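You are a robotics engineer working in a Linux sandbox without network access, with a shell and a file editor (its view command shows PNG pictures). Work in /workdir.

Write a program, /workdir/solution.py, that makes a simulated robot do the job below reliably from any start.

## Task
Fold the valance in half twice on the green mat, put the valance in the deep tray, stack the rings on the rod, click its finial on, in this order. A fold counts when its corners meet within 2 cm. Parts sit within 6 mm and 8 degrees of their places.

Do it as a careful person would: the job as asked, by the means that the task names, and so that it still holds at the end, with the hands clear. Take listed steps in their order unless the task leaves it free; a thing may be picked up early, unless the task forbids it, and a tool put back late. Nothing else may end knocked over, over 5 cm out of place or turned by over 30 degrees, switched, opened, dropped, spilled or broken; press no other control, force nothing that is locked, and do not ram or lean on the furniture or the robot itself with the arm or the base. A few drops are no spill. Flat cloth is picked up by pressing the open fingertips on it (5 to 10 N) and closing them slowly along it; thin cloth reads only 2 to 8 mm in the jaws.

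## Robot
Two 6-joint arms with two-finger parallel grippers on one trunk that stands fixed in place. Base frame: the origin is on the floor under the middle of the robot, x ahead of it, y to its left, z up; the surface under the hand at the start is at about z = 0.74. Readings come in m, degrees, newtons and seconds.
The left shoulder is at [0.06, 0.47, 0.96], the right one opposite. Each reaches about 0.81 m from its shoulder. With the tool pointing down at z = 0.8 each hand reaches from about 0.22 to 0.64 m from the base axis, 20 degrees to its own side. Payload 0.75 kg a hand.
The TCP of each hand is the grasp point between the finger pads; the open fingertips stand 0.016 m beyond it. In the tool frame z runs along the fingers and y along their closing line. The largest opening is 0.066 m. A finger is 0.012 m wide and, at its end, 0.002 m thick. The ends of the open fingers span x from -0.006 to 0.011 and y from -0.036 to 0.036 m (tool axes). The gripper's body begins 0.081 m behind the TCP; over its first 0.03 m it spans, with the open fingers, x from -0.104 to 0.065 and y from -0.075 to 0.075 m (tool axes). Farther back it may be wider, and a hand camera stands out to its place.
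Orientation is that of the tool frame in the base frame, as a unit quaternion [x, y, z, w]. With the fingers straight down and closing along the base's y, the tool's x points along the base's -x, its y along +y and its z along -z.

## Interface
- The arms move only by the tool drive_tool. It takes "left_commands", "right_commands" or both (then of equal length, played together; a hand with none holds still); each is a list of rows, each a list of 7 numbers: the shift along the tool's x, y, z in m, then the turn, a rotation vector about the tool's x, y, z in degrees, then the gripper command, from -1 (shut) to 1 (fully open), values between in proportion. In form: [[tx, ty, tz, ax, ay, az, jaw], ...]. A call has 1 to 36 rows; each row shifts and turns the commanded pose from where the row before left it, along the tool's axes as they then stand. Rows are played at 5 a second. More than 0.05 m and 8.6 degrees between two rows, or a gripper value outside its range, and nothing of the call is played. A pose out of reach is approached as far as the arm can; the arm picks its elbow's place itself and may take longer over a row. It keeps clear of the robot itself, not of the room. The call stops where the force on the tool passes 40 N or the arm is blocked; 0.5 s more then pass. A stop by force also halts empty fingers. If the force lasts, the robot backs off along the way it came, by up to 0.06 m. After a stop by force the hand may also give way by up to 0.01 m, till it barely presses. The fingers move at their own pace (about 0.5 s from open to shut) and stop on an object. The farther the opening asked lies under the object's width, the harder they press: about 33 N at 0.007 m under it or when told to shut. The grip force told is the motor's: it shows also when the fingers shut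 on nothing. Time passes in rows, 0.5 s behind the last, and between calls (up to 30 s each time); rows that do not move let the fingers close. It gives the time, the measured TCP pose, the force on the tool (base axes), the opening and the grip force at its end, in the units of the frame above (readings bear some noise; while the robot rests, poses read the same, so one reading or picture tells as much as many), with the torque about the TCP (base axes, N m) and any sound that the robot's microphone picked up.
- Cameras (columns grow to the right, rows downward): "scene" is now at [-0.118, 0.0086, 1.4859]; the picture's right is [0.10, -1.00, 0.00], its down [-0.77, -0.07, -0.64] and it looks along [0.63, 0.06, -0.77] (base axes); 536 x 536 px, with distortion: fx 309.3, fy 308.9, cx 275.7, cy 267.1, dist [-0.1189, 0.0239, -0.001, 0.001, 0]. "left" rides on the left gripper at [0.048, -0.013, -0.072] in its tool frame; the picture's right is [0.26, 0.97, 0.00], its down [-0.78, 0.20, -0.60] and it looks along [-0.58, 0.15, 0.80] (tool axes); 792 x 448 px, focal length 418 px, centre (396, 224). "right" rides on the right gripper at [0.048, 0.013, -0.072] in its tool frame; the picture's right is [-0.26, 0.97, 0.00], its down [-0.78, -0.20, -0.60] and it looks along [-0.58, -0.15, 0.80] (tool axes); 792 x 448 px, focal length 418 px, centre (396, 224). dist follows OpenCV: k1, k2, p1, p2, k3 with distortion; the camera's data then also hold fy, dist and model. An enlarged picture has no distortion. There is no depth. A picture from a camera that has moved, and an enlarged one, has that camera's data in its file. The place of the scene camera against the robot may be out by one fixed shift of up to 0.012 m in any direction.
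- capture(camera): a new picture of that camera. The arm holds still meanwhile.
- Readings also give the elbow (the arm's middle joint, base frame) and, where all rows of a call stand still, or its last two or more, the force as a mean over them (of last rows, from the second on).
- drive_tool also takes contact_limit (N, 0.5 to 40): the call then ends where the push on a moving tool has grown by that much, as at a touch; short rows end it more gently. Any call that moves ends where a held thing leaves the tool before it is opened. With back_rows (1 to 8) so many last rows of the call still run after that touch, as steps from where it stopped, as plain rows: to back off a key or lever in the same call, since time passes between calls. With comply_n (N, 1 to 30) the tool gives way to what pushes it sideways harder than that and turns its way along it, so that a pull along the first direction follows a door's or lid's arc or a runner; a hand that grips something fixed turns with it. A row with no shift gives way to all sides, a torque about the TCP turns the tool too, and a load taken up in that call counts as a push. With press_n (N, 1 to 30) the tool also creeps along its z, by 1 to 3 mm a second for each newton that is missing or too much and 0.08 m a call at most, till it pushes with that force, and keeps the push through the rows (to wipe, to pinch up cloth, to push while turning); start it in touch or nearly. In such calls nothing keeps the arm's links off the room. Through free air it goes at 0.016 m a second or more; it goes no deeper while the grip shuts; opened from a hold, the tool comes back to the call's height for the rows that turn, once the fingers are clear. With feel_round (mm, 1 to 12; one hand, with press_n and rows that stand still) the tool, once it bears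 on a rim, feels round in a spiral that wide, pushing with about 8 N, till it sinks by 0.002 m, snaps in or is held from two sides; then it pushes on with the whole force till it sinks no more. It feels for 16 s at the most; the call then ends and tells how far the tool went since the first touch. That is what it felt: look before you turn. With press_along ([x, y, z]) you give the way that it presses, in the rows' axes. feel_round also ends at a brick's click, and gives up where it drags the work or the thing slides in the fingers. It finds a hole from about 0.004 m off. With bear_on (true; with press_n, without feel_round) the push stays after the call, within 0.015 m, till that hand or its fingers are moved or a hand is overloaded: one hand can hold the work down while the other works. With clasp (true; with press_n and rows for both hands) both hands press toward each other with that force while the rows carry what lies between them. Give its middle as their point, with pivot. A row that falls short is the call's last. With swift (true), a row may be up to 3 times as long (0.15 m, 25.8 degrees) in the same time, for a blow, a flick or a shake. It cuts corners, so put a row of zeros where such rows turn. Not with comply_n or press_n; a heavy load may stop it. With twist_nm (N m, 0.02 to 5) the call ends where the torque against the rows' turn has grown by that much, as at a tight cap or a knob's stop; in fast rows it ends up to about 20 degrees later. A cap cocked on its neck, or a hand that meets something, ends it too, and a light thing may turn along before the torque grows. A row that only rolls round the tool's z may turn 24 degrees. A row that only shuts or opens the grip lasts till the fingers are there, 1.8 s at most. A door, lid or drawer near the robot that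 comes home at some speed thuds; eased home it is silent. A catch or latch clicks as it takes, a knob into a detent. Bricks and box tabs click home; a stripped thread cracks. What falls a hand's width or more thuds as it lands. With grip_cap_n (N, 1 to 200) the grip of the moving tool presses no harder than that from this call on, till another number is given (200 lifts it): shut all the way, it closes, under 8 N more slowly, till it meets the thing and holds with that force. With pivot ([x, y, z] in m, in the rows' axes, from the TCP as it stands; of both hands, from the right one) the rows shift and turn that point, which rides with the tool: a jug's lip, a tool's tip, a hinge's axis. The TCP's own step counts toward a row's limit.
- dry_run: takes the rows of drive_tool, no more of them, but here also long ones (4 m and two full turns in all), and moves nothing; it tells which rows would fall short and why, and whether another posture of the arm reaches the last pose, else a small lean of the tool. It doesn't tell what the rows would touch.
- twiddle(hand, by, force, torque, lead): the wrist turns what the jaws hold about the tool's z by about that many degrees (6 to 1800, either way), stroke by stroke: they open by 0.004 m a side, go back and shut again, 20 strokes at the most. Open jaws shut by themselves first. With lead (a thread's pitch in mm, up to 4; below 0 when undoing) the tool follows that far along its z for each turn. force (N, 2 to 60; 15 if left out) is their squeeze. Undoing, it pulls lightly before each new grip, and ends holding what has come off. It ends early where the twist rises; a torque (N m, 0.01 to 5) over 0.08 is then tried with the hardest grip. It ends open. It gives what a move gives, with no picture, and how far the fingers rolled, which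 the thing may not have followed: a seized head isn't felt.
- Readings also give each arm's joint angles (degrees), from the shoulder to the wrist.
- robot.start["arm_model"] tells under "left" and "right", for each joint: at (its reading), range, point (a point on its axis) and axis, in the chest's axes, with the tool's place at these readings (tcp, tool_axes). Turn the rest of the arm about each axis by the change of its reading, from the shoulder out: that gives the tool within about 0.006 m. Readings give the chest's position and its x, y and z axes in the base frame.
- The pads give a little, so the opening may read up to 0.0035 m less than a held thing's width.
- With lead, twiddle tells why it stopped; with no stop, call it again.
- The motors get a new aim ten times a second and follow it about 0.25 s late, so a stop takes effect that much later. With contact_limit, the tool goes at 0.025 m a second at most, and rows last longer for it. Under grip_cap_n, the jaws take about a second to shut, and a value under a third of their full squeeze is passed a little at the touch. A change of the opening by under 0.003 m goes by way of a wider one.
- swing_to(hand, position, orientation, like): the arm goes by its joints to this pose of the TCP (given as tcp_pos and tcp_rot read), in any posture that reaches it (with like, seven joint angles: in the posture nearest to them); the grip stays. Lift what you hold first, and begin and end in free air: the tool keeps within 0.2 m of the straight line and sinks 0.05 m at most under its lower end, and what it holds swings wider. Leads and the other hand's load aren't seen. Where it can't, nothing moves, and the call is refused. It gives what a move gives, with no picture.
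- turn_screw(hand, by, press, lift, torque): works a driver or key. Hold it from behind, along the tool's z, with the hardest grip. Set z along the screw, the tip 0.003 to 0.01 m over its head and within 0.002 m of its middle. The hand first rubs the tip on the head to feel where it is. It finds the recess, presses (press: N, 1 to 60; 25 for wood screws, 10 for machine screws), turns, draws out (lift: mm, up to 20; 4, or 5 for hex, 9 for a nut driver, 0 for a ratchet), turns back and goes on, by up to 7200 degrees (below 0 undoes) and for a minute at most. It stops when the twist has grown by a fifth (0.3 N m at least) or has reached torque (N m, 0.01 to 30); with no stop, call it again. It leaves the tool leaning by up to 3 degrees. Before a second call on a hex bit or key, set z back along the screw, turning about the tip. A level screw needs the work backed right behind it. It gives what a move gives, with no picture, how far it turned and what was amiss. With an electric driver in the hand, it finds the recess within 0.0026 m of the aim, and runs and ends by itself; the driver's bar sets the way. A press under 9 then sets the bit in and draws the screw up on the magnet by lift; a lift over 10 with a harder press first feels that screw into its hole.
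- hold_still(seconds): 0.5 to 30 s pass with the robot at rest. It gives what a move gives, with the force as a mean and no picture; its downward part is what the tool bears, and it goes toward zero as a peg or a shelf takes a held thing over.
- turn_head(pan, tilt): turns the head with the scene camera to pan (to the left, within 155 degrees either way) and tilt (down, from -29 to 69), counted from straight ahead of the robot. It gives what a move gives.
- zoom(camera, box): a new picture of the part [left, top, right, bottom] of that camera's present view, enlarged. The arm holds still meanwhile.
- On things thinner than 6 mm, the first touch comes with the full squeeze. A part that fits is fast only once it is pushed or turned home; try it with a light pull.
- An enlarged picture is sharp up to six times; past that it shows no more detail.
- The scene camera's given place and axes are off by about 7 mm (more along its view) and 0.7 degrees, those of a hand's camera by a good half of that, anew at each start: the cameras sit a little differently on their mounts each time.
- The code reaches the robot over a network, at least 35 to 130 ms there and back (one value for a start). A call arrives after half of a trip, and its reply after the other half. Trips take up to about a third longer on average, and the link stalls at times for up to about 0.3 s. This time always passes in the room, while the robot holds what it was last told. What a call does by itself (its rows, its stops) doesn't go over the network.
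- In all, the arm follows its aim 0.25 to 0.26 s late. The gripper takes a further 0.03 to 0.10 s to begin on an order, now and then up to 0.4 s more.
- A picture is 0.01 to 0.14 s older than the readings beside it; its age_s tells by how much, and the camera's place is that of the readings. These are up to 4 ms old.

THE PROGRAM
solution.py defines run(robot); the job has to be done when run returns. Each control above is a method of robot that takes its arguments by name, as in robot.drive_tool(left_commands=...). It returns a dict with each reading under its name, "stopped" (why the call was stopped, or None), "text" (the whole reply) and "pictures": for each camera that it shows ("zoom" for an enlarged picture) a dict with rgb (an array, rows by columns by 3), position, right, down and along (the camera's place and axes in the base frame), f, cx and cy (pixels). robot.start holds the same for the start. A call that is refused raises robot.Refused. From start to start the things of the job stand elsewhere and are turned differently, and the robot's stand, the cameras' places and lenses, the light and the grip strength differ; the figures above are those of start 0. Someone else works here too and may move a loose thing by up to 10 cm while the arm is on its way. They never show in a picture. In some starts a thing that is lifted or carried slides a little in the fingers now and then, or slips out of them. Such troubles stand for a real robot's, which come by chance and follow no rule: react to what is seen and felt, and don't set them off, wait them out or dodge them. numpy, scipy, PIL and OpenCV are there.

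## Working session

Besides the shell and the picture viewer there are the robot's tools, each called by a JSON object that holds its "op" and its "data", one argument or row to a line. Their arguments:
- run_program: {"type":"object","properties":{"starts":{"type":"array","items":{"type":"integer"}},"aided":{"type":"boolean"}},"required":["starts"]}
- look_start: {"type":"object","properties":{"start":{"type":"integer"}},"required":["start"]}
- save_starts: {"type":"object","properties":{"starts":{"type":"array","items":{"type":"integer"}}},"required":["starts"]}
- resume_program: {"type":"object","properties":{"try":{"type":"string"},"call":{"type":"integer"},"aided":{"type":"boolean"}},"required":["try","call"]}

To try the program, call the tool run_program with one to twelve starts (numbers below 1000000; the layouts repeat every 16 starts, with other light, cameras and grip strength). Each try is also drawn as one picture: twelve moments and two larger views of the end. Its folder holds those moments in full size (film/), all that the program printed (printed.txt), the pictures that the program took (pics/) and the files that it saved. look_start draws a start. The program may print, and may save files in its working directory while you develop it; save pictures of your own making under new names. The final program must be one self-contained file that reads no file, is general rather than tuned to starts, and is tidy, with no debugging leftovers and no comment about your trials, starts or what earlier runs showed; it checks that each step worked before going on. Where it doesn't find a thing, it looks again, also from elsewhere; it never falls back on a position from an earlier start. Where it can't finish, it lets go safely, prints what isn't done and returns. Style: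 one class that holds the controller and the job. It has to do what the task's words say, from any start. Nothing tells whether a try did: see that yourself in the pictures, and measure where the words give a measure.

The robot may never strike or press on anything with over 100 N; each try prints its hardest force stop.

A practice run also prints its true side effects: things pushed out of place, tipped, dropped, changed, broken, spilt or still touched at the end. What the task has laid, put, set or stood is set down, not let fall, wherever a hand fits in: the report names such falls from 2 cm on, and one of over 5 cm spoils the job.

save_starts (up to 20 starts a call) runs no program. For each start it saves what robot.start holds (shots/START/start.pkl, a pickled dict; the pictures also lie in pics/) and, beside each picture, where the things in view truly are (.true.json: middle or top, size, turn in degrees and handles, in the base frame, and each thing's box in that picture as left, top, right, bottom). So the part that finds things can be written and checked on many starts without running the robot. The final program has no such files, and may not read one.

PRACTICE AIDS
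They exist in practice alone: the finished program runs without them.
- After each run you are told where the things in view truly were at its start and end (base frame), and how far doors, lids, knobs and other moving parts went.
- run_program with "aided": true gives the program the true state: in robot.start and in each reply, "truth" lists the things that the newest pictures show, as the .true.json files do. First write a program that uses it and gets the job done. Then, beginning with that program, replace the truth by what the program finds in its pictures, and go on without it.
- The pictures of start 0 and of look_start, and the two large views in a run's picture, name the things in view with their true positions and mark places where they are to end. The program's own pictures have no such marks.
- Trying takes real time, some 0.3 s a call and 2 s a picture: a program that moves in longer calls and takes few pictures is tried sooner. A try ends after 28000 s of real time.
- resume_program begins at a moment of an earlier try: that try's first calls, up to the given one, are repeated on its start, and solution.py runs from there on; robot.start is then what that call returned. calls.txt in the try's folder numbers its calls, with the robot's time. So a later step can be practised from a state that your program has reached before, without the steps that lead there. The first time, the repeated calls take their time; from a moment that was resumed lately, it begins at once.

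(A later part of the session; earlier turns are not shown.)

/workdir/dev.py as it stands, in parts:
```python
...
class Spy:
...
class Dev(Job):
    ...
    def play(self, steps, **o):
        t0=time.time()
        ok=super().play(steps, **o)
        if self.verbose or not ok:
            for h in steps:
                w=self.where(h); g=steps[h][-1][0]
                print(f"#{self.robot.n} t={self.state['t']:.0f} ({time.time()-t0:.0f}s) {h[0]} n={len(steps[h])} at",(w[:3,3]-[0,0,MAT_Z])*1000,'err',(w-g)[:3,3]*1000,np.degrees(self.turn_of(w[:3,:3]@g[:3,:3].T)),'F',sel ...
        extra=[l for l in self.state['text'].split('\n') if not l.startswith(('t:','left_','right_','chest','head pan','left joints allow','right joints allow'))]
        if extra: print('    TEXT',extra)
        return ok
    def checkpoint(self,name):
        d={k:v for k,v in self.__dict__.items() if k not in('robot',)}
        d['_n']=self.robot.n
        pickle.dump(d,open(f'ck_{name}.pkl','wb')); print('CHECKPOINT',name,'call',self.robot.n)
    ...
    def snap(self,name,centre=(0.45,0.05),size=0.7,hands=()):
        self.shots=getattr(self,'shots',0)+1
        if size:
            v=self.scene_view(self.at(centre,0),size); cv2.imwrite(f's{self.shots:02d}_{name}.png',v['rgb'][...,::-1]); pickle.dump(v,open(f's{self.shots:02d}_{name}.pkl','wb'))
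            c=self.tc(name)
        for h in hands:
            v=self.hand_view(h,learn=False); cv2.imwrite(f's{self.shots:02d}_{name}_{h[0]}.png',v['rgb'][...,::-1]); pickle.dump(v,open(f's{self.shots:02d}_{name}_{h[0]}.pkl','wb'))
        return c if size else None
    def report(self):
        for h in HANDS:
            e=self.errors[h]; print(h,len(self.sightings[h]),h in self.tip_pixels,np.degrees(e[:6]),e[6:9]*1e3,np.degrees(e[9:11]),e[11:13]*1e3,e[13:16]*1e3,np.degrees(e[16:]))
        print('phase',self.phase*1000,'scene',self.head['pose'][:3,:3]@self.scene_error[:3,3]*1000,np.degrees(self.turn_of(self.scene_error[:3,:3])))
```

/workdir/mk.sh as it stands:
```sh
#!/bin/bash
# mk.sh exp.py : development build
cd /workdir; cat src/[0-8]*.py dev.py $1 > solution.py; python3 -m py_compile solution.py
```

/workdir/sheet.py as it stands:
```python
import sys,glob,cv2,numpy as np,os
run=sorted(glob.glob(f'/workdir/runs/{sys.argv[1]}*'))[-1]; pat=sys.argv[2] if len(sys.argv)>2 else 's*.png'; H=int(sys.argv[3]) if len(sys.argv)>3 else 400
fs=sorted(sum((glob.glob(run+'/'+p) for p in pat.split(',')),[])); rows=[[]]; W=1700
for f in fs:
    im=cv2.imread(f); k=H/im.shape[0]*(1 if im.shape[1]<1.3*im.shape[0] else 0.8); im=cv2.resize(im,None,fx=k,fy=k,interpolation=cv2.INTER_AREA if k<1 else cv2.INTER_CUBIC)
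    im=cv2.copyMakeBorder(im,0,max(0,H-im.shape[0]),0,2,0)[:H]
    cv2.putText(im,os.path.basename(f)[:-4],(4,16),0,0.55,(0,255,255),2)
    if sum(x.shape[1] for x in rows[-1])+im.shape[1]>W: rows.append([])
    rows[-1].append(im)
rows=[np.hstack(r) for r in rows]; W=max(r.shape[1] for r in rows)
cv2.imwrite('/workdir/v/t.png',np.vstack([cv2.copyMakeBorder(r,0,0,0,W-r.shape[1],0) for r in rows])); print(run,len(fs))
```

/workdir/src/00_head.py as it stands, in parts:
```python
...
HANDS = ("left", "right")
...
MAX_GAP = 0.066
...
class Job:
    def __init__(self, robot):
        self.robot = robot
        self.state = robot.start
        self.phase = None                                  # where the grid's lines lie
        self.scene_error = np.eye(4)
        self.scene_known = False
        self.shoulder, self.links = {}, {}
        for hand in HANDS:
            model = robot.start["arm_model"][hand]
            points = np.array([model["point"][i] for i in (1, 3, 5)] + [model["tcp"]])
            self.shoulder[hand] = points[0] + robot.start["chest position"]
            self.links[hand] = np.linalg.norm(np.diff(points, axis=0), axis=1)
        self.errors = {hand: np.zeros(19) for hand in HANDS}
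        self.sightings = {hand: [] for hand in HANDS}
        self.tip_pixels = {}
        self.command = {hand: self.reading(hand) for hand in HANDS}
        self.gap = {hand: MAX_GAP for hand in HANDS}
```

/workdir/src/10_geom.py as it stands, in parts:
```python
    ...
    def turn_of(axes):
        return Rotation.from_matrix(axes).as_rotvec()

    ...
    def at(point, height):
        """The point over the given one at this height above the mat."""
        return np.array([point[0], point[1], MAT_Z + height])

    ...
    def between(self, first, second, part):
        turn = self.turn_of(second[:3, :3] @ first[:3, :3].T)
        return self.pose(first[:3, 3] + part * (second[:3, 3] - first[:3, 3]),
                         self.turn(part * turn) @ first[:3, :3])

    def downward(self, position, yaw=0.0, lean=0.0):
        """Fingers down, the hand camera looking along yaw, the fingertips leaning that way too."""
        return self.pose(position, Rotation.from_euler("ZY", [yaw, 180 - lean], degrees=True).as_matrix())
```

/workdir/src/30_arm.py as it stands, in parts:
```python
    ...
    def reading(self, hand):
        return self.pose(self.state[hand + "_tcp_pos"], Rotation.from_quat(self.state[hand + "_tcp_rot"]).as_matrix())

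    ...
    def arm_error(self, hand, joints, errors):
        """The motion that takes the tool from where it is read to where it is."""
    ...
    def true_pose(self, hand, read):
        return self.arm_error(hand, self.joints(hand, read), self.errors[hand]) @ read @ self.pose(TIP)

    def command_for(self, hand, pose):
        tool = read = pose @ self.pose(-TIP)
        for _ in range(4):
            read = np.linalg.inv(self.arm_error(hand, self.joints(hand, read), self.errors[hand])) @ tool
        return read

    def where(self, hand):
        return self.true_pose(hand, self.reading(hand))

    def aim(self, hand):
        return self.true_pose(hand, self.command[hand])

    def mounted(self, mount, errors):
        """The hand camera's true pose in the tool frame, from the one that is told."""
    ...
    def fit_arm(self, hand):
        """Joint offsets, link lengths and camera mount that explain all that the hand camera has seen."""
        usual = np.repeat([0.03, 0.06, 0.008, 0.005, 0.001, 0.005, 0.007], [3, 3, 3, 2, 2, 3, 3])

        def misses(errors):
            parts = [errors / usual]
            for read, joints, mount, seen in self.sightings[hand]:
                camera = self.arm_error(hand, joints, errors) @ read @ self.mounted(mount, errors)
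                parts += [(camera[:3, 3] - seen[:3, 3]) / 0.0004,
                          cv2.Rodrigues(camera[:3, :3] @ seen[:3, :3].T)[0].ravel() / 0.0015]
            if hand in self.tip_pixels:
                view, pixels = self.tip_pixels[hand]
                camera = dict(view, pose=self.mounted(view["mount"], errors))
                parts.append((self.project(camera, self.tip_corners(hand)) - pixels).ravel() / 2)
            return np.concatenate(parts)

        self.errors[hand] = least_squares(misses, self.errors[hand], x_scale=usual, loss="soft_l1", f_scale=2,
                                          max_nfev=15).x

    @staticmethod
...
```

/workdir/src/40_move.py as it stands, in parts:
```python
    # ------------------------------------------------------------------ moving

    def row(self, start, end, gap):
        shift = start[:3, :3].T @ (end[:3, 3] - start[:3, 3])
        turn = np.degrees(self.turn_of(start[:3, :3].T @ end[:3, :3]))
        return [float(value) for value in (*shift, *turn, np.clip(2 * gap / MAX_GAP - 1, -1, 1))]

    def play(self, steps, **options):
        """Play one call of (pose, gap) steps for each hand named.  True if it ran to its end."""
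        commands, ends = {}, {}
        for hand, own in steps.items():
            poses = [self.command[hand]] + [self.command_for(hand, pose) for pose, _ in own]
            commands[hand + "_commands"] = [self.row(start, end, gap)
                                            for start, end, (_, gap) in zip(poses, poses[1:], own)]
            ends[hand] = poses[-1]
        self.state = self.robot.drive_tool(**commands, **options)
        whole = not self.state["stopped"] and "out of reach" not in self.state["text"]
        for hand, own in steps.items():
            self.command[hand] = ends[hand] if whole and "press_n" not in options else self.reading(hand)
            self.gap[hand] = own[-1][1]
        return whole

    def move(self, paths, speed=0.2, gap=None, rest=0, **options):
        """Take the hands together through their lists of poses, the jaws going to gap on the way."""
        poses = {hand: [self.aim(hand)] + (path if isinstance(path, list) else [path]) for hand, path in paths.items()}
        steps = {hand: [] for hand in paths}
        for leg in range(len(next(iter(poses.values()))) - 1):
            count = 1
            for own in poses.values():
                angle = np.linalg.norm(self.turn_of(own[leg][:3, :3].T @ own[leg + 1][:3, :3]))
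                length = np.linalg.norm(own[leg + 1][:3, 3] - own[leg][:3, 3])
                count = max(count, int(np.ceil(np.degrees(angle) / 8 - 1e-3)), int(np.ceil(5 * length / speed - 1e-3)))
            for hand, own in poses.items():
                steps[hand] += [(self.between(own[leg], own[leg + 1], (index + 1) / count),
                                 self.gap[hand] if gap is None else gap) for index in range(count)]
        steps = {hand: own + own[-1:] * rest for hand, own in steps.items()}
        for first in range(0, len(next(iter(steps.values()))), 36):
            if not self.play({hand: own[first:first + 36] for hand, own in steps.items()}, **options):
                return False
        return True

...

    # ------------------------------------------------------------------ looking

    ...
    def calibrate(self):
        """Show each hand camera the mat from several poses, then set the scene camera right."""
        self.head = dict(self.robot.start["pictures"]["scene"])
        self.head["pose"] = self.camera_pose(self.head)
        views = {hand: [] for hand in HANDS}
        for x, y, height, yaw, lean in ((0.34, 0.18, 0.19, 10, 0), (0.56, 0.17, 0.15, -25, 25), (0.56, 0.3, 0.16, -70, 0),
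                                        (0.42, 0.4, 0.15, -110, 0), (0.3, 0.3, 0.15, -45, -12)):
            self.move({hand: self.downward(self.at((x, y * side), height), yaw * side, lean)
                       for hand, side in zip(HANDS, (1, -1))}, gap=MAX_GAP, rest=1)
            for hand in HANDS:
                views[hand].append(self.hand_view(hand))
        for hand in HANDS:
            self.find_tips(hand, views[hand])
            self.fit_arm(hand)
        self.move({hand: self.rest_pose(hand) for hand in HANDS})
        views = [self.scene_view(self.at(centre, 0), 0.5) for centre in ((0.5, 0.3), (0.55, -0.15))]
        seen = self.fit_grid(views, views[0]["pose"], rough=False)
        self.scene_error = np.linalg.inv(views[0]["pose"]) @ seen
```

View /workdir/start0/pics/000_scene.png

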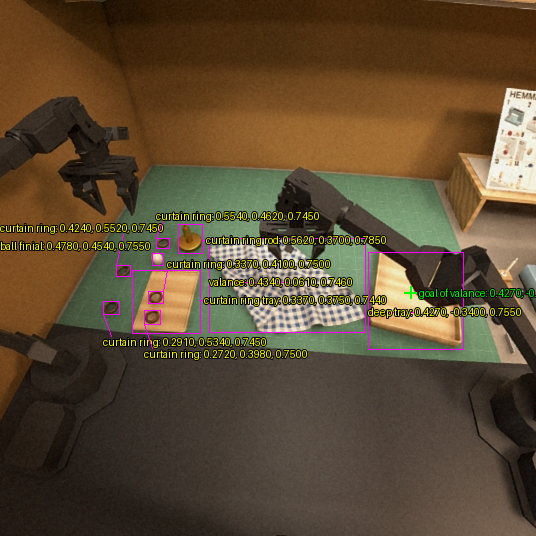

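```bash
cd /workdir && ls runs runs/* v | head -150; cat e3.py; cat shots/0/pics/*scene*.true.json 2>/dev/null | head -120; ls shots/0 shots/0/*
```

```text
runs:
002_start0
003_start0
003_start9
004_start0
005_start0
006_start21
006_start38

runs/002_start0:
calls.txt
film
film.png
l0.pkl
l1.pkl
pics
printed.txt
r0.pkl
scene.pkl
solution.py
z0.pkl
z1.pkl
z2.pkl
z3.pkl
z4.pkl
z5.pkl

runs/003_start0:
calls.txt
data.pkl
film
film.png
pics
printed.txt
solution.py
start.pkl

runs/003_start9:
calls.txt
data.pkl
film
film.png
pics
printed.txt
solution.py
start.pkl

runs/004_start0:
calls.txt
ck_cal.pkl
film
film.png
pics
printed.txt
s01_start.pkl
s01_start.png
s02_over.pkl
s02_over.png
s02_over_l.pkl
s02_over_l.png
s03_press.pkl
s03_press.png
s03_press_l.pkl
s03_press_l.png
s04_shut.pkl
s04_shut.png
s04_shut_l.pkl
s04_shut_l.png
s05_lift.pkl
s05_lift.png
s05_lift_l.pkl
s05_lift_l.png
solution.py

runs/005_start0:
calls.txt
film
film.png
pics
printed.txt
s01_start.pkl
s01_start.png
s02_A_down_l.pkl
s02_A_down_l.png
s03_A_lift.pkl
s03_A_lift.png
s03_A_lift_l.pkl
s03_A_lift_l.png
s04_A_rel.pkl
s04_A_rel.png
s05_C_down_l.pkl
s05_C_down_l.png
s06_C_lift.pkl
s06_C_lift.png
s06_C_lift_l.pkl
s06_C_lift_l.png
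s07_C_rel.pkl
s07_C_rel.png
s08_B_down_r.pkl
s08_B_down_r.png
s09_B_lift.pkl
s09_B_lift.png
s09_B_lift_r.pkl
s09_B_lift_r.png
s10_B_rel.pkl
s10_B_rel.png
solution.py

runs/006_start21:
D.pkl
calls.txt
film
film.png
pics
printed.txt
solution.py

runs/006_start38:
D.pkl
calls.txt
film
film.png
pics
printed.txt
solution.py

v:
l.png
m0.png
m1.png
m2.png
m3.png
t.png
z.png
def run(robot):
    j=Dev(Spy(robot)); j.verbose=False
    def dq(h,a,b):
        J=np.array([np.r_[np.cross(ax,a[:3,3]-o),ax] for ax,o in j.joints(h,a)]).T
        return np.degrees(np.linalg.solve(J,np.r_[b[:3,3]-a[:3,3],j.turn_of(b[:3,:3]@a[:3,:3].T)]))
    for h,s in zip(HANDS,(1,-1)):
        P=j.downward(j.at((0.34,0.2*s),0.18),10*s)
        j.state=j.robot.swing_to(hand=h,position=P[:3,3].tolist(),orientation=Rotation.from_matrix(P[:3,:3]).as_quat().tolist())
        j.command[h]=P; print(j.state['t'],dq(h,P,j.reading(h)),[l for l in j.state['text'].split('\n') if not l.startswith(('t:','left_','right_','chest','head'))])
    D=[]
    for r,lean in ((0.28,0),(0.40,0),(0.52,0),(0.66,32)):
        base={h:j.downward(j.at(j.shoulder[h][:2]+r*np.array([np.cos(0.55),-s*np.sin(0.55)]),0.17),-s*31.5,lean) for h,s in zip(HANDS,(1,-1))}
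        j.move(base)
        for k,v in enumerate(([1,1,1,1,1,1],[-1,-1,-1,-1,-1,-1],[1,-1,1,-1,1,-1],[-1,1,-1,1,-1,1],[1,1,-1,-1,1,1],[-1,-1,1,1,-1,-1])):
            goal={}
            for h in HANDS:
                e=np.zeros(19); e[:6]=np.radians(v)*2.5
                t=base[h]@j.pose(-TIP); goal[h]=j.arm_error(h,j.joints(h,t),e)@base[h]
            prev=dict(j.command)
            n=3 if k%3 else 6
            j.play({h:[(j.between(j.aim(h),goal[h],(i+1)/n),MAX_GAP) for i in range(n)] for h in HANDS})
            for h in HANDS: D.append((h,r,dq(h,prev[h],j.command[h]),dq(h,j.command[h],j.reading(h)),j.state[h+'_contact_force']))
    pickle.dump(D,open('D.pkl','wb'))
{"time_s": 0.0, "things": [{"name": "valance", "centre": [0.434, 0.061, 0.746], "corners": [[0.263, 0.102, 0.751], [0.331, -0.185, 0.745], [0.615, 0.067, 0.745], [0.553, 0.305, 0.742]], "top_z": 0.766, "own_corners": [[0.379, 0.039, 0.742], [0.331, -0.185, 0.745], [0.425, 0.087, 0.754], [0.553, 0.305, 0.742]], "lies_open": 0.6, "box": [209, 238, 365, 332]}, {"name": "green mat", "top": [0.612, 0.069, 0.74], "size": [1.218, 0.821], "yaw": -90.0}, {"name": "order tray", "top": [0.427, -0.34, 0.745], "size": [0.23, 0.29], "yaw": -102.0}, {"name": "curtain ring rod", "centre": [0.562, 0.37, 0.785], "size": [0.08, 0.08, 0.09], "yaw": -88.0, "tilt": 0, "foot_top_z": [0.74, 0.829], "box": [178, 224, 202, 253]}, {"name": "curtain ring", "centre": [0.291, 0.534, 0.745], "size": [0.042, 0.042, 0.01], "yaw": 118.0, "tilt": 0, "foot_top_z": [0.74, 0.75], "box": [103, 301, 119, 314]}, {"name": "curtain ring", "centre": [0.272, 0.398, 0.75], "size": [0.042, 0.042, 0.01], "yaw": 27.0, "tilt": 0, "foot_top_z": [0.745, 0.755], "box": [144, 310, 160, 324]}, {"name": "curtain ring", "centre": [0.337, 0.41, 0.75], "size":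 [0.042, 0.042, 0.01], "yaw": -87.0, "tilt": 0, "foot_top_z": [0.745, 0.755], "box": [148, 291, 163, 303]}, {"name": "curtain ring", "centre": [0.424, 0.552, 0.745], "size": [0.042, 0.042, 0.01], "yaw": 167.0, "tilt": 0, "foot_top_z": [0.74, 0.75], "box": [116, 265, 130, 276]}, {"name": "curtain ring", "centre": [0.554, 0.462, 0.745], "size": [0.042, 0.042, 0.01], "yaw": -69.0, "tilt": 0, "foot_top_z": [0.74, 0.75], "box": [156, 238, 169, 248]}, {"name": "ball finial", "centre": [0.478, 0.454, 0.755], "size": [0.034, 0.034, 0.031], "yaw": -60.0, "tilt": 0, "foot_top_z": [0.74, 0.771], "box": [152, 253, 163, 265]}, {"name": "curtain ring tray", "centre": [0.337, 0.375, 0.744], "size": [0.15, 0.21, 0.009], "yaw": -87.0, "tilt": 0, "foot_top_z": [0.74, 0.749], "box": [132, 270, 200, 333]}, {"name": "deep tray", "centre": [0.427, -0.34, 0.755], "size": [0.24, 0.3, 0.03], "yaw": -102.0, "tilt": 0, "foot_top_z": [0.74, 0.77], "box": [368, 252, 463, 349]}]}shots/0/start.pkl

shots/0:
pics
start.pkl

shots/0/pics:
000_left.json
000_left.png
000_left.true.json
000_right.json
000_right.png
000_right.true.json
000_scene.json
000_scene.png
000_scene.true.json
```

```bash
cd /workdir && python3 sheet.py 005 's*.png' 400 && cp v/t.png v/a.png && cat e2.py && cat runs/005_start0/printed.txt | cut -c1-230 | head -70
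```

```text
/workdir/runs/005_start0 13
def run(robot):
    j=Dev.restore(robot,'/workdir/runs/004_start0/ck_cal.pkl')
    j.state=robot.start if 'left_tcp_pos' in robot.start else j.state
    c=j.snap('start')
    def trial(name,hand,g,yaw,gap,h,deep=0.0,lean=0,lift=0.09):
        P=j.downward(j.at(g,0.03),yaw,lean)
        j.move({hand:[j.shifted(P,0.08*UP),P]},gap=gap)
        Q=j.downward(j.at(g,h+0.004),yaw,lean)
        j.move({hand:Q},speed=0.06); j.settle({hand:Q},within=0.002,tries=2)
        for k in range(4):
            e=j.where(hand)[2,3]-MAT_Z-h
            if e<0.0004: break
            j.move({hand:j.shifted(j.aim(hand),-e*UP)})
        if deep: j.move({hand:j.shifted(j.aim(hand),-deep*UP)},rest=2)
        j.snap(name+'_down',g,0,[hand])
        j.grip([hand],0.0,6)
        j.move({hand:j.downward(j.at(g,lift),yaw,lean)},speed=0.1)
        j.snap(name+'_lift',g,0.4,[hand])
        return P
    # flap A: fingers straddle the tip along the bisector, just above the base layer
    A=c[0][:2]; d=j.unit([0.0,1.0])
    P=trial('A','left',A+0.012*d,0,0.04,0.002)
    j.move({'left':j.shifted(P,-0.015*UP)},speed=0.1); j.grip(['left'],0.04,2)
    j.move({'left':j.shifted(P,0.1*UP)},speed=0.1)
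    c=j.snap('A_rel',A,0.4)
    C=c[2][:2]; d=j.unit([0.65,-0.75])
    P=trial('C','left',C+0.02*d,-49-90+180,0.04,0.004)
    j.move({'left':j.shifted(P,-0.015*UP)},speed=0.1); j.grip(['left'],0.04,2)
    j.move({'left':[j.shifted(P,0.1*UP),j.rest_pose('left')]})
    c=j.snap('C_rel',C,0.4)
    B=c[1][:2]; d=j.unit([0.5,0.85])
    P=trial('B','right',B+0.035*d,-30,0.04,0.001,deep=0.006)
    j.move({'right':j.shifted(P,-0.02*UP)},speed=0.1); j.grip(['right'],0.04,2)
    j.move({'right':[j.shifted(P,0.1*UP),j.rest_pose('right')]})
    c=j.snap('B_rel',B,0.4)
TRUTH start [[377, 35, 2], [329, -189, 5], [423, 83, 14], [551, 301, 2]] top 0.766 open 0.6 
#20 t=18 (2s) l n=14 at [381.7  47.5  32.8] err [4.6 0.5 2.8] [ 0.2 -0.4 -0. ] F [0.9, -0.6, 0.1] gap 40.0 0.2  
#21 t=19 (2s) l n=2 at [381.7  47.5   7.9] err [4.5 0.5 1.9] [ 0.1 -0.4  0.1] F [0.5, 0.0, 1.2] gap 40.0 0.0  
#22 t=20 (2s) l n=1 at [378.8  48.8   3.8] err [ 6.1  2.3 -0.2] [ 0.3 -0.2  0.2] F [2.0, -1.0, -0.4] gap 40.0 0.0  
#23 t=21 (2s) l n=1 at [376.8  47.6   3.9] err [ 5.7  2.9 -2.3] [ 0.4 -0.3  0.1] F [0.8, -0.2, 0.2] gap 40.0 0.0  
#24 t=22 (2s) l n=1 at [376.6  47.6   3.8] err [ 5.5  2.9 -0.5] [ 0.4 -0.3  0.1] F [0.1, -0.9, 0.4] gap 40.0 0.1  
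#25 t=22 (2s) l n=1 at [376.9  47.2   3.7] err [5.9 2.5 1.2] [ 0.3 -0.4  0.2] F [-0.1, 0.4, 1.6] gap 40.0 0.0  
#26 t=23 (2s) l n=1 at [377.   46.6   2.4] err [5.9 1.9 1.6] [ 0.1 -0.5  0.2] F [1.0, 0.4, 1.4] gap 40.0 0.0  
#27 t=24 (2s) l n=1 at [376.9  46.8   2.2] err [5.8 2.1 1.9] [ 0.2 -0.4  0.2] F [0.7, -0.1, 0.6] gap 40.0 0.1  
#29 t=26 (7s) l n=6 at [377.1  47.8   1. ] err [6.  3.1 0.6] [ 0.4 -0.6  0.2] F [-0.1, 1.4, 6.8] gap 1.9 24.6  
#30 t=28 (6s) l n=5 at [374.1  50.6  74.2] err [ -3.1   3.5 -15.8] [ 2.   0.8 -0.3] F [-0.3, -0.5, -0.8] gap 1.9 25.1  
TRUTH A_lift [[371, 51, 74], [329, -189, 5], [423, 85, 10], [555, 286, 24]] top 0.83 open 0.57 
#33 t=29 (5s) l n=4 at [378.7  44.7  17.5] err [ 1.6 -2.3  2.5] [ 0.3 -0.4  0.1] F [-0.1, -0.7, 1.3] gap 1.9 25.1  
#34 t=31 (4s) l n=2 at [378.9  45.3  16.3] err [ 1.8 -1.7  1.3] [ 0.5 -0.4 -0. ] F [-1.3, 0.4, 0.1] gap 40.0 0.1  
#35 t=32 (4s) l n=6 at [374.6  50.4 112.3] err [ -2.5   3.4 -17.7] [ 2.2  0.9 -0.1] F [0.3, -0.4, 0.1] gap 40.0 0.0  
TRUTH A_rel [[375, 14, 2], [329, -189, 5], [422, 85, 9], [549, 297, 16]] top 0.766 open 0.59 
#37 t=35 (2s) l n=8 at [436.7  69.4  33.3] err [ 1.4 -0.5  3.3] [ 0.3 -0.4 -0.2] F [-0.2, -0.3, 0.3] gap 40.0 0.1  
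#38 t=36 (2s) l n=2 at [437.1  69.3  10.4] err [ 1.8 -0.6  2.4] [ 0.3 -0.5 -0.3] F [-0.4, -0.4, 0.3] gap 40.0 0.1  
#39 t=36 (2s) l n=1 at [435.8  70.7   6. ] err [2.3 0.3 0.3] [ 0.3 -0.3 -0.2] F [0.4, -0.5, -0.2] gap 40.0 0.0  
#40 t=37 (2s) l n=1 at [435.4  71.4   5.4] err [ 2.4  1.7 -2.2] [ 0.4 -0.3 -0.1] F [-0.5, 0.5, 0.1] gap 40.0 0.0  
#41 t=38 (2s) l n=1 at [434.9  71.5   4.6] err [ 2.   1.9 -1.6] [ 0.6 -0.3 -0.1] F [-1.5, 1.6, 0.1] gap 40.0 0.0  
#42 t=39 (2s) l n=1 at [434.9  71.5   4.5] err [ 2.   1.9 -1.1] [ 0.6 -0.3 -0.1] F [-1.3, 1.0, 0.2] gap 40.0 0.1  
#43 t=40 (2s) l n=1 at [434.9  71.5   4.5] err [ 2.   1.9 -0.6] [ 0.6 -0.3 -0.1] F [-1.4, 0.8, 0.3] gap 40.0 0.0  
#44 t=40 (2s) l n=1 at [434.9  71.5   4.4] err [ 2.   1.9 -0.1] [ 0.6 -0.3 -0.1] F [-1.5, 2.6, 1.2] gap 40.0 0.2  
#46 t=42 (5s) l n=6 at [434.   72.2   2.7] err [ 1.   2.6 -1.9] [ 0.8  0.1 -0.1] F [-2.4, 2.4, 0.4] gap 0.0 25.4  
#47 t=44 (3s) l n=5 at [432.2  73.7  70.4] err [ -3.1   3.8 -19.6] [ 2.   1.2 -0. ] F [-0.5, -0.3, -0.4] gap 0.0 25.5  
TRUTH C_lift [[375, 14, 2], [329, -189, 5], [422, 85, 6], [549, 297, 16]] top 0.766 open 0.59 
#50 t=46 (1s) l n=4 at [438.   68.1  16.9] err [ 2.7 -1.8  1.9] [ 0.2 -0.4 -0.2] F [-0.8, -0.2, -0.2] gap 0.0 25.2  
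#51 t=47 (2s) l n=2 at [437.7  68.7  15.5] err [ 2.4 -1.2  0.5] [ 0.2 -0.2 -0.2] F [0.4, 0.2, 0.8] gap 40.0 0.1  
#52 t=50 (5s) l n=15 at [241.2 438.8 299.4] err [ 1.2 -1.2 -0.6] [-0.1 -0.3  0.3] F [0.8, -0.1, 0.7] gap 40.0 0.2  
TRUTH C_rel [[375, 14, 2], [329, -189, 5], [422, 85, 6], [549, 297, 16]] top 0.766 open 0.59 
#54 t=53 (3s) r n=11 at [ 349.2 -155.6   37.2] err [2.3 3.2 7.2] [ 0.9 -0.5 -0.2] F [0.0, 0.2, 0.8] gap 40.0 0.0  
#55 t=54 (2s) r n=3 at [ 349.5 -154.9   13. ] err [2.6 3.9 8. ] [ 1.  -0.4 -0.2] F [0.0, -0.5, -0.4] gap 40.0 0.1  
#56 t=55 (1s) r n=1 at [ 346.3 -158.1    3.8] err [2.  4.7 6.8] [ 1.  -0.5 -0.1] F [0.3, -0.3, 0.5] gap 40.0 0.0  
#57 t=56 (2s) r n=1 at [ 345.8 -158.7    1.2] err [1.5 4.1 7.1] [ 0.9 -0.4  0. ] F [-0.6, -0.8, 2.8] gap 40.0 0.3  
#58 t=57 (4s) r n=3 at [ 346.  -158.4    0.9] err [ 1.7  4.4 12.8] [ 1.  -0.5  0. ] F [-3.7, -2.4, 15.6] gap 40.5 1.8  
#60 t=59 (6s) r n=6 at [ 346.7 -157.9    0.7] err [ 2.4  4.9 12.6] [ 1.2 -0.5 -0.1] F [-0.2, 1.2, 3.5] gap 23.0 0.0  stopped in row 3 (right hand): the held thing left the tool; the commanded pose is now the measured one
    TEXT ['stopped in row 3 (right hand): the held thing left the tool; the commanded pose is now the measured one']
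#61 t=61 (7s) r n=5 at [ 342.6 -164.6   81.2] err [-4.3 -5.8 -8.8] [-1.   0.8  0.1] F [0.2, -0.2, -1.8] gap 2.4 7.7  
TRUTH B_lift [[372, 9, 7], [334, -175, 68], [421, 69, 3], [550, 296, 17]] top 0.831 open 0.61 
#64 t=62 (7s) r n=4 at [ 348.4 -157.3   14.3] err [1.4 1.6 4.3] [ 0.4 -0.4  0.4] F [-0.5, 0.4, 0.6] gap 2.4 7.2  
#65 t=64 (5s) r n=2 at [ 348.4 -158.7   12.9] err [1.5 0.2 2.9] [ 0.  -0.4  0.4] F [-0.4, -0.6, 1.6] gap 40.5 0.1  
#66 t=66 (6s) r n=12 at [ 237.3 -439.4  296.7] err [-2.7  0.6 -3.3] [0.4 0.4 0.2] F [-0.6, 0.6, -0.8] gap 40.5 0.1  
TRUTH B_rel [[372, 9, 2], [327, -195, 1], [421, 69, 3], [550, 296, 17]] top 0.767 open 0.63 
```

View /workdir/v/a.png

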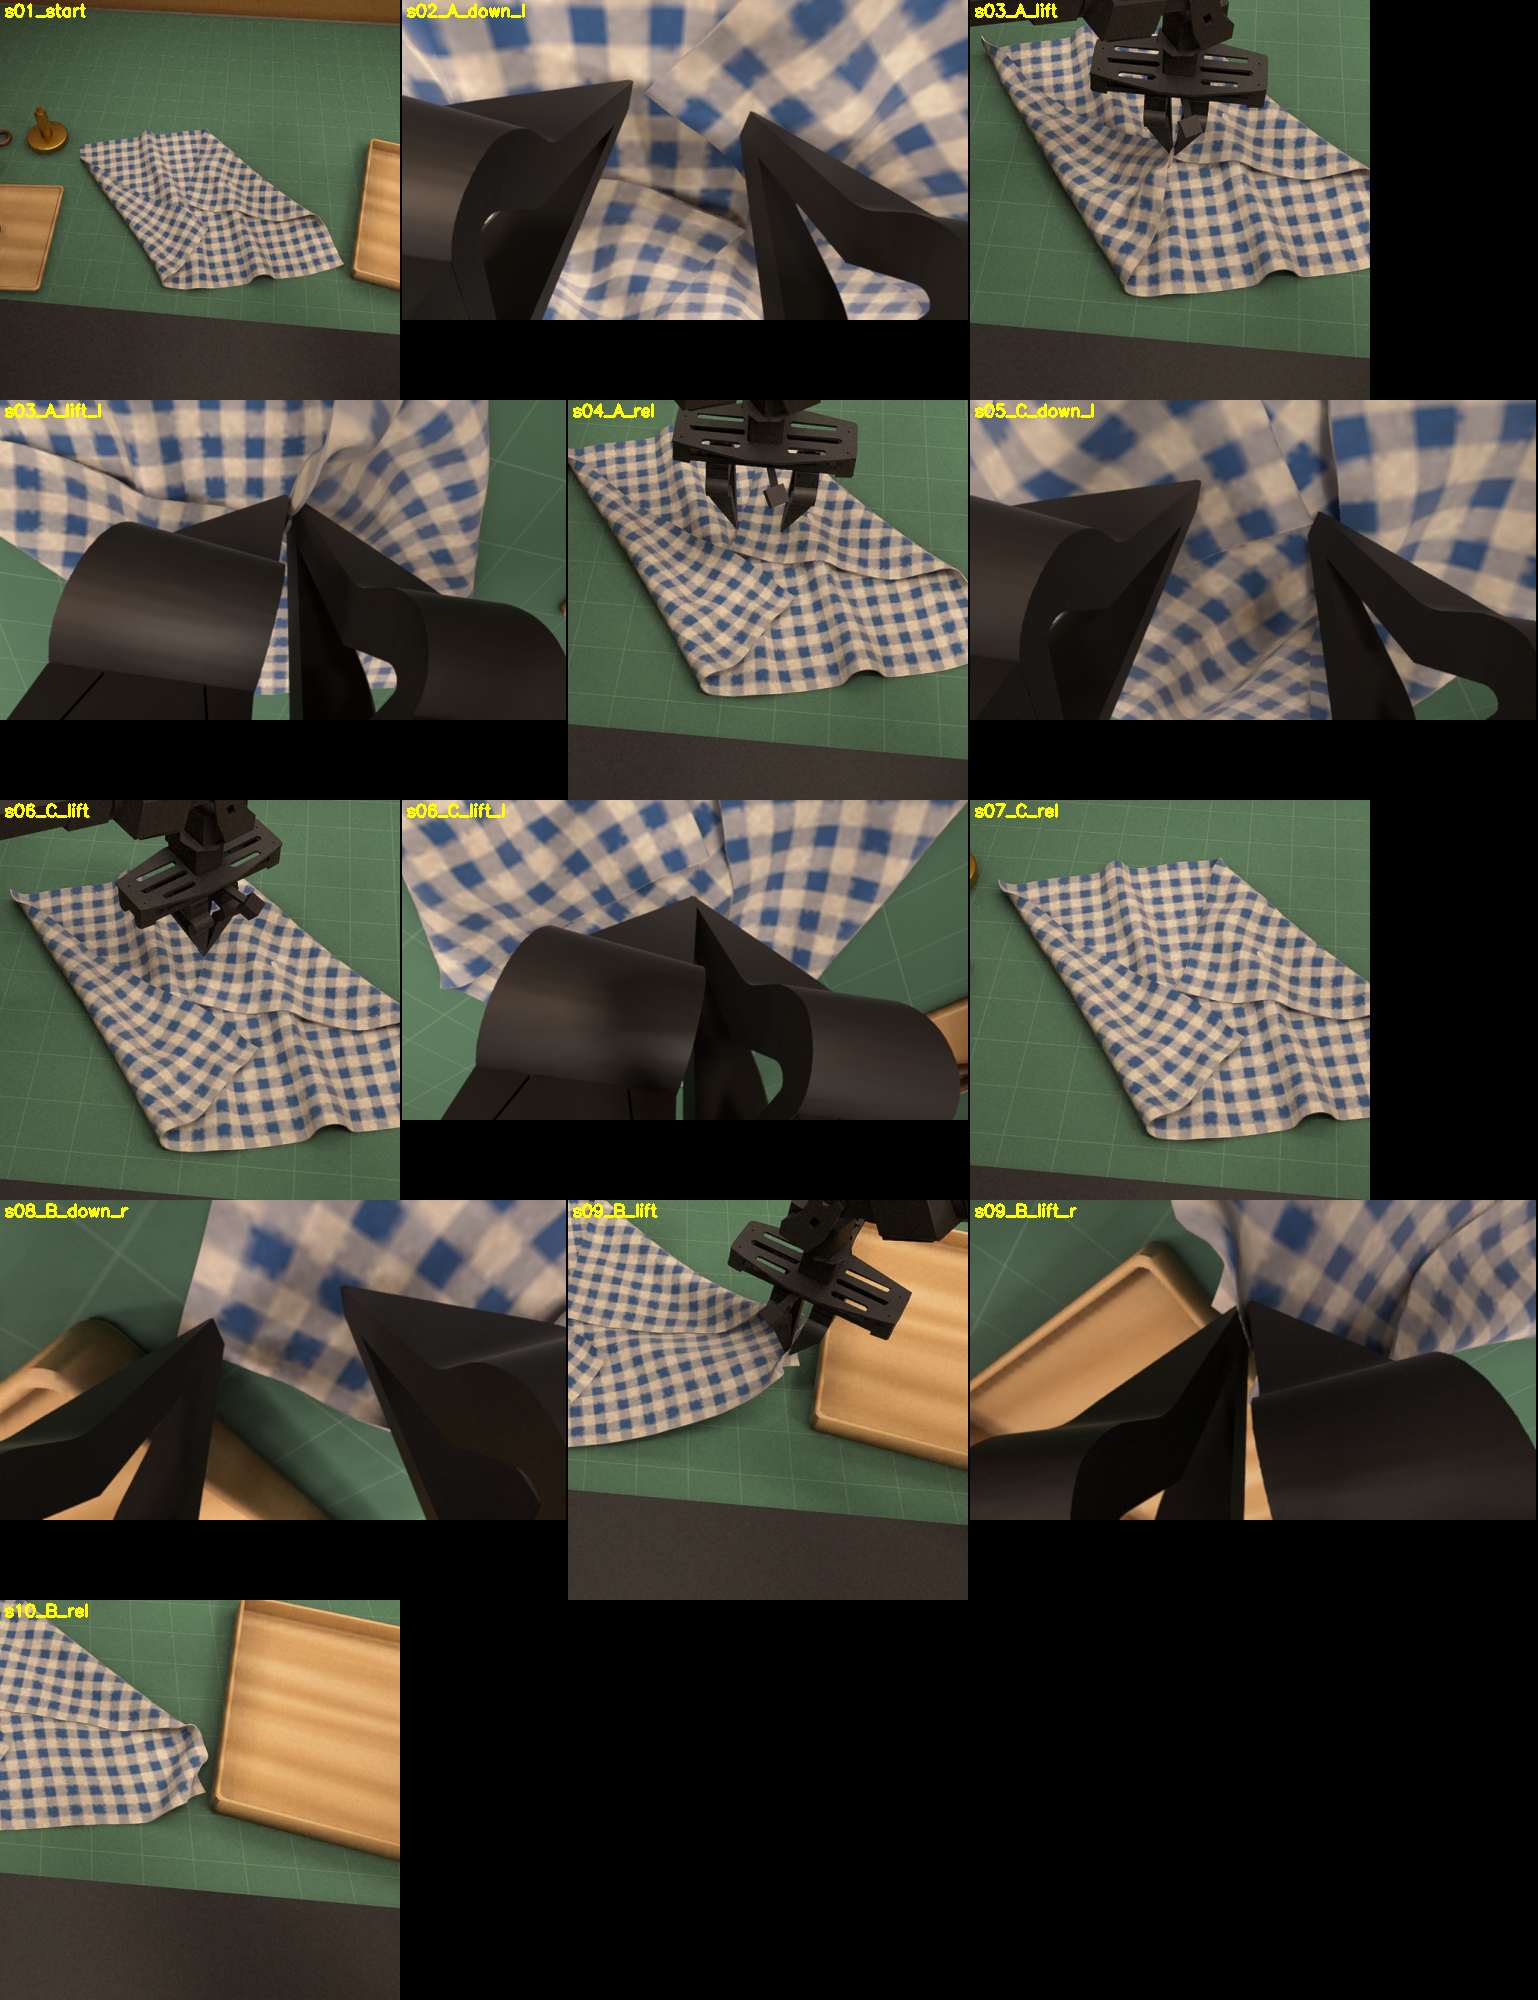

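```bash
cd /workdir && python3 - <<'E'
import re
s=open('src/40_move.py').read()
i=s.index('    # ------------------------------------------------------------------ looking')
open('src/50_look.py','w').write(s[i:].rstrip('\n')+'\n\n')
open('src/40_move.py','w').write('''    # ------------------------------------------------------------------ moving

    def joint_change(self, joints, start, end):
        """The small turns of the joints that take the tool from start to end."""
        columns = [np.r_[np.cross(axis, start[:3, 3] - point), axis] for axis, point in joints]
        motion = np.r_[end[:3, 3] - start[:3, 3], self.turn_of(end[:3, :3] @ start[:3, :3].T)]
        return np.linalg.lstsq(np.transpose(columns), motion, rcond=3e-3)[0]

    @staticmethod
    def slack(joints):
        """How far each joint rests from its command after turning forward, and after turning back."""
        weight = joints[5][1] + 0.1 * joints[5][0]
        arm, forearm = (np.linalg.norm((weight - joints[index][1])[:2]) for index in (1, 2))
        sag = [0, min(2.8 * arm - 0.24, 1.2), np.clip(7.7 * forearm - 1.5, 0.4, 1.4), 0, 0, 0.05]
        friction = [np.interp(arm, (0.35, 0.6), (0.35, 0.15)), min(0.1 + 1.3 * arm, 0.78), 0.5, 0.2, 0.18, 0.35]
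        return np.radians(np.subtract(sag, friction)), np.radians(np.add(sag, friction))

    def commands(self, hand, poses, insist):
        """Commands that lead the poses by as much as the joints will stay behind."""
        last, command, commands = self.reading(hand), self.command[hand], []
        lag = self.joint_change(self.joints(hand, last), command, last)
        for pose in poses:
            if pose is not None:
                wanted = self.command_for(hand, pose)
                joints = self.joints(hand, wanted)
                low, high = self.slack(joints)
                if insist:
                    low, high = np.minimum(low, lag), np.maximum(high, lag)
                lag = np.clip(lag - 8 * self.joint_change(joints, last, wanted), low, high)
                led = self.arm_error(hand, joints, np.r_[-lag, np.zeros(13)]) @ wanted
                length, angle = self.apart(command, led)
                last, command = wanted, self.between(command, led, 1 / max(1, length / 0.049, angle / 8.4))
            commands.append(command)
        return commands

    def row(self, start, end, gap):
        shift = start[:3, :3].T @ (end[:3, 3] - start[:3, 3])
        turn = np.degrees(self.turn_of(start[:3, :3].T @ end[:3, :3]))
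        return [float(value) for value in (*shift, *turn, np.clip(2 * gap / MAX_GAP - 1, -1, 1))]

    def play(self, steps, insist=False, **options):
        """Play one call of (pose, gap) steps for each hand named; no pose holds still.  True if it ran to its end."""
        rows, ends = {}, {}
        for hand, own in steps.items():
            poses, gaps = zip(*own)
            commands = [self.command[hand]] + self.commands(hand, poses, insist)
            rows[hand + "_commands"] = [self.row(*step) for step in zip(commands, commands[1:], gaps)]
            ends[hand] = commands[-1]
        self.state = self.robot.drive_tool(**rows, **options)
        whole = not self.state["stopped"] and "out of reach" not in self.state["text"]
        for hand, own in steps.items():
            self.gap[hand] = own[-1][1]
            if whole and "press_n" not in options:
                self.command[hand] = ends[hand]
                self.goal[hand] = ([self.goal[hand]] + [pose for pose, _ in own if pose is not None])[-1]
            else:
                self.command[hand], self.goal[hand] = self.reading(hand), self.where(hand)
                self.adrift.add(hand)
        return whole

    def move(self, paths, speed=0.2, gap=None, rest=0, **options):
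        """Take the hands together through their lists of poses, the jaws going to gap on the way."""
        poses = {hand: [self.goal[hand]] + (path if isinstance(path, list) else [path]) for hand, path in paths.items()}
        steps = {hand: [] for hand in paths}
        for leg in range(len(next(iter(poses.values()))) - 1):
            length, angle = np.max([self.apart(*own[leg:leg + 2]) for own in poses.values()], axis=0)
            count = int(np.ceil(max(1, angle / 7.5, 5 * length / speed) - 1e-3))
            for hand, own in poses.items():
                steps[hand] += [(self.between(own[leg], own[leg + 1], (index + 1) / count),
                                 self.gap[hand] if gap is None else gap) for index in range(count)]
        steps = {hand: own + own[-1:] * rest for hand, own in steps.items()}
        for first in range(0, len(next(iter(steps.values()))), 36):
            if not self.play({hand: own[first:first + 36] for hand, own in steps.items()}, **options):
                return False
        return True

    def settle(self, hands, within=0.001, tries=3):
        """Take out what the joints' friction has left between the hands and their goals."""
        for _ in range(tries):
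            off = [hand for hand in hands if self.apart(self.where(hand), self.goal[hand])[0] > within]
            if not off:
                break
            self.play({hand: [(self.goal[hand], self.gap[hand])] for hand in off}, insist=True)

    def grip(self, hands, gap, rows=1, **options):
        """Bring the jaws to this gap, evenly over so many rows."""
        return self.play({hand: [(None, own) for own in np.linspace(self.gap[hand], gap, rows + 1)[1:]]
                          for hand in hands}, **options)

    def anchor(self, hand):
        """After a stop the robot's command isn't known exactly; in free air, set it anew."""
        if hand in self.adrift:
            command = self.command_for(hand, self.goal[hand])
            self.state = self.robot.swing_to(hand=hand, position=command[:3, 3].tolist(),
                                             orientation=Rotation.from_matrix(command[:3, :3]).as_quat().tolist(),
                                             like=list(map(float, self.state[hand + "_joint angles"])))
            self.command[hand] = command
            self.adrift.remove(hand)

''')
s=open('src/00_head.py').read()
s=s.replace('''        self.gap = {''','''        self.goal = {hand: self.where(hand) for hand in HANDS}
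        self.adrift = set(HANDS)                           # hands whose command isn't known exactly
        self.gap = {''')
open('src/00_head.py','w').write(s)
s=open('src/30_arm.py').read()
s=s.replace('''    def aim(self, hand):
        return self.true_pose(hand, self.command[hand])

''','')
s=s.replace('''        self.errors[hand] = least_squares(misses, self.errors[hand], x_scale=usual, loss="soft_l1", f_scale=2,
                                          max_nfev=15).x
''','''        wanted = self.command_for(hand, self.goal[hand])
        self.errors[hand] = least_squares(misses, self.errors[hand], x_scale=usual, loss="soft_l1", f_scale=2,
                                          max_nfev=15).x
        self.goal[hand] = self.true_pose(hand, wanted)
''')
open('src/30_arm.py','w').write(s)
s=open('src/10_geom.py').read()
s=s.replace('''    def downward(self, position, yaw=0.0, lean=0.0):
        """Fingers down, the hand camera looking along yaw, the fingertips leaning that way too."""
        return self.pose(position, Rotation.from_euler("ZY", [yaw, 180 - lean], degrees=True).as_matrix())
''','''    def apart(self, first, second):
        """Distance and angle in degrees between two poses."""
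        return (np.linalg.norm(second[:3, 3] - first[:3, 3]),
                np.degrees(np.linalg.norm(self.turn_of(first[:3, :3].T @ second[:3, :3]))))

    def downward(self, position, yaw=0.0, lean=0.0, roll=0.0):
        """Fingers down, the hand camera looking along yaw; the fingertips lean that way and roll to the left of it."""
        return self.pose(position, Rotation.from_euler("ZXY", [yaw, roll, 180 - lean], degrees=True).as_matrix())
''')
open('src/10_geom.py','w').write(s)
s=open('src/50_look.py').read()
s=s.replace('''        views = {hand: [] for hand in HANDS}
''','''        views = {hand: [] for hand in HANDS}
        for hand in HANDS:
            self.anchor(hand)
''')
open('src/50_look.py','w').write(s)
s=open('dev.py').read()
s=s.replace("g=steps[h][-1][0]","g=self.goal[h]")
open('dev.py','w').write(s)
E
grep -n "joint angles" -r runs/006_start21/calls.txt | head -2; python3 -c "
import pickle;d=pickle.load(open('/workdir/shots/0/start.pkl','rb'));print([k for k in d]);print(d['arm_model']['left'])"; head -5 runs/006_start21/calls.txt
```

```text
['stopped', 'text', 't', 'left_tcp_pos', 'left_tcp_rot', 'left_contact_force', 'left_ft_torque', 'left_finger_gap', 'left_grasp_force', 'left_joint angles', 'left_elbow', 'right_tcp_pos', 'right_tcp_rot', 'right_contact_force', 'right_ft_torque', 'right_finger_gap', 'right_grasp_force', 'right_joint angles', 'right_elbow', 'chest position', 'chest axes', 'head pan, tilt', 'pictures', 'arm_model']
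{'at': [15.95, -13.35, 0.01, 99.59, 0.08, 94.8, 15.88], 'range': [[-175.0, 175.0], [-104.0, 70.0], [0.0, 0.0], [2.0, 178.0], [-175.0, 175.0], [-105.0, 126.0], [-175.0, 175.0]], 'point': [[0.06, 0.47, -0.048], [0.06, 0.47, 0.0], [0.06, 0.47, 0.0], [0.0491, 0.4731, 0.3056], [0.241, 0.4183, 0.3188], [0.3369, 0.3909, 0.3253], [0.3351, 0.3912, 0.2206]], 'axis': [[0.0, 0.0, -1.0], [0.2748, 0.9615, 0.0], [0.0, 0.0, 0.0], [0.2748, 0.9615, 0.0], [-0.9594, 0.2742, -0.0657], [0.2749, 0.9615, -0.0015], [0.0178, -0.0036, 0.9998]], 'slides': [False, False, False, False, False, False, False], 'tcp': [0.3334, 0.3916, 0.1256], 'tool_axes': [[-0.9999, 0.0006, 0.017], [0.0006, 1.0, 0.0035], [-0.017, 0.0036, -0.9998]]}
1 1.4 s swing_to
2 3.0 s swing_to
3 4.8 s drive_tool
4 6.6 s drive_tool
5 7.8 s drive_tool
```

```bash
cd /workdir && cat > e4.py <<'E'
def run(robot):
    j=Dev(Spy(robot))
    j.calibrate(); j.report()
    c=j.snap('start')
    j.checkpoint('cal')
    C,B=c[2][:2],c[1][:2]
    PL=lambda h:j.downward(j.at(C+[0.018,-0.015],h),-90,0)
    PR=lambda h:j.downward(j.at(B+[0.014,0.022],h),10,0)
    j.move({'left':PL(0.1),'right':PR(0.1)},gap=0.024)
    j.move({'left':PL(0.03),'right':PR(0.03)})
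    j.settle(HANDS)
    j.move({'left':PL(0.002),'right':PR(-0.002)},speed=0.05)
    j.snap('down',(0.4,0),0,HANDS)
    if not j.grip(HANDS,0.0,6): j.grip(HANDS,0.0,2)
    j.move({'left':PL(0.08),'right':PR(0.08)},speed=0.1)
    j.snap('lift',(0.4,0),0.6,HANDS)
E
./mk.sh e4.py
```

```text
(no output)
```

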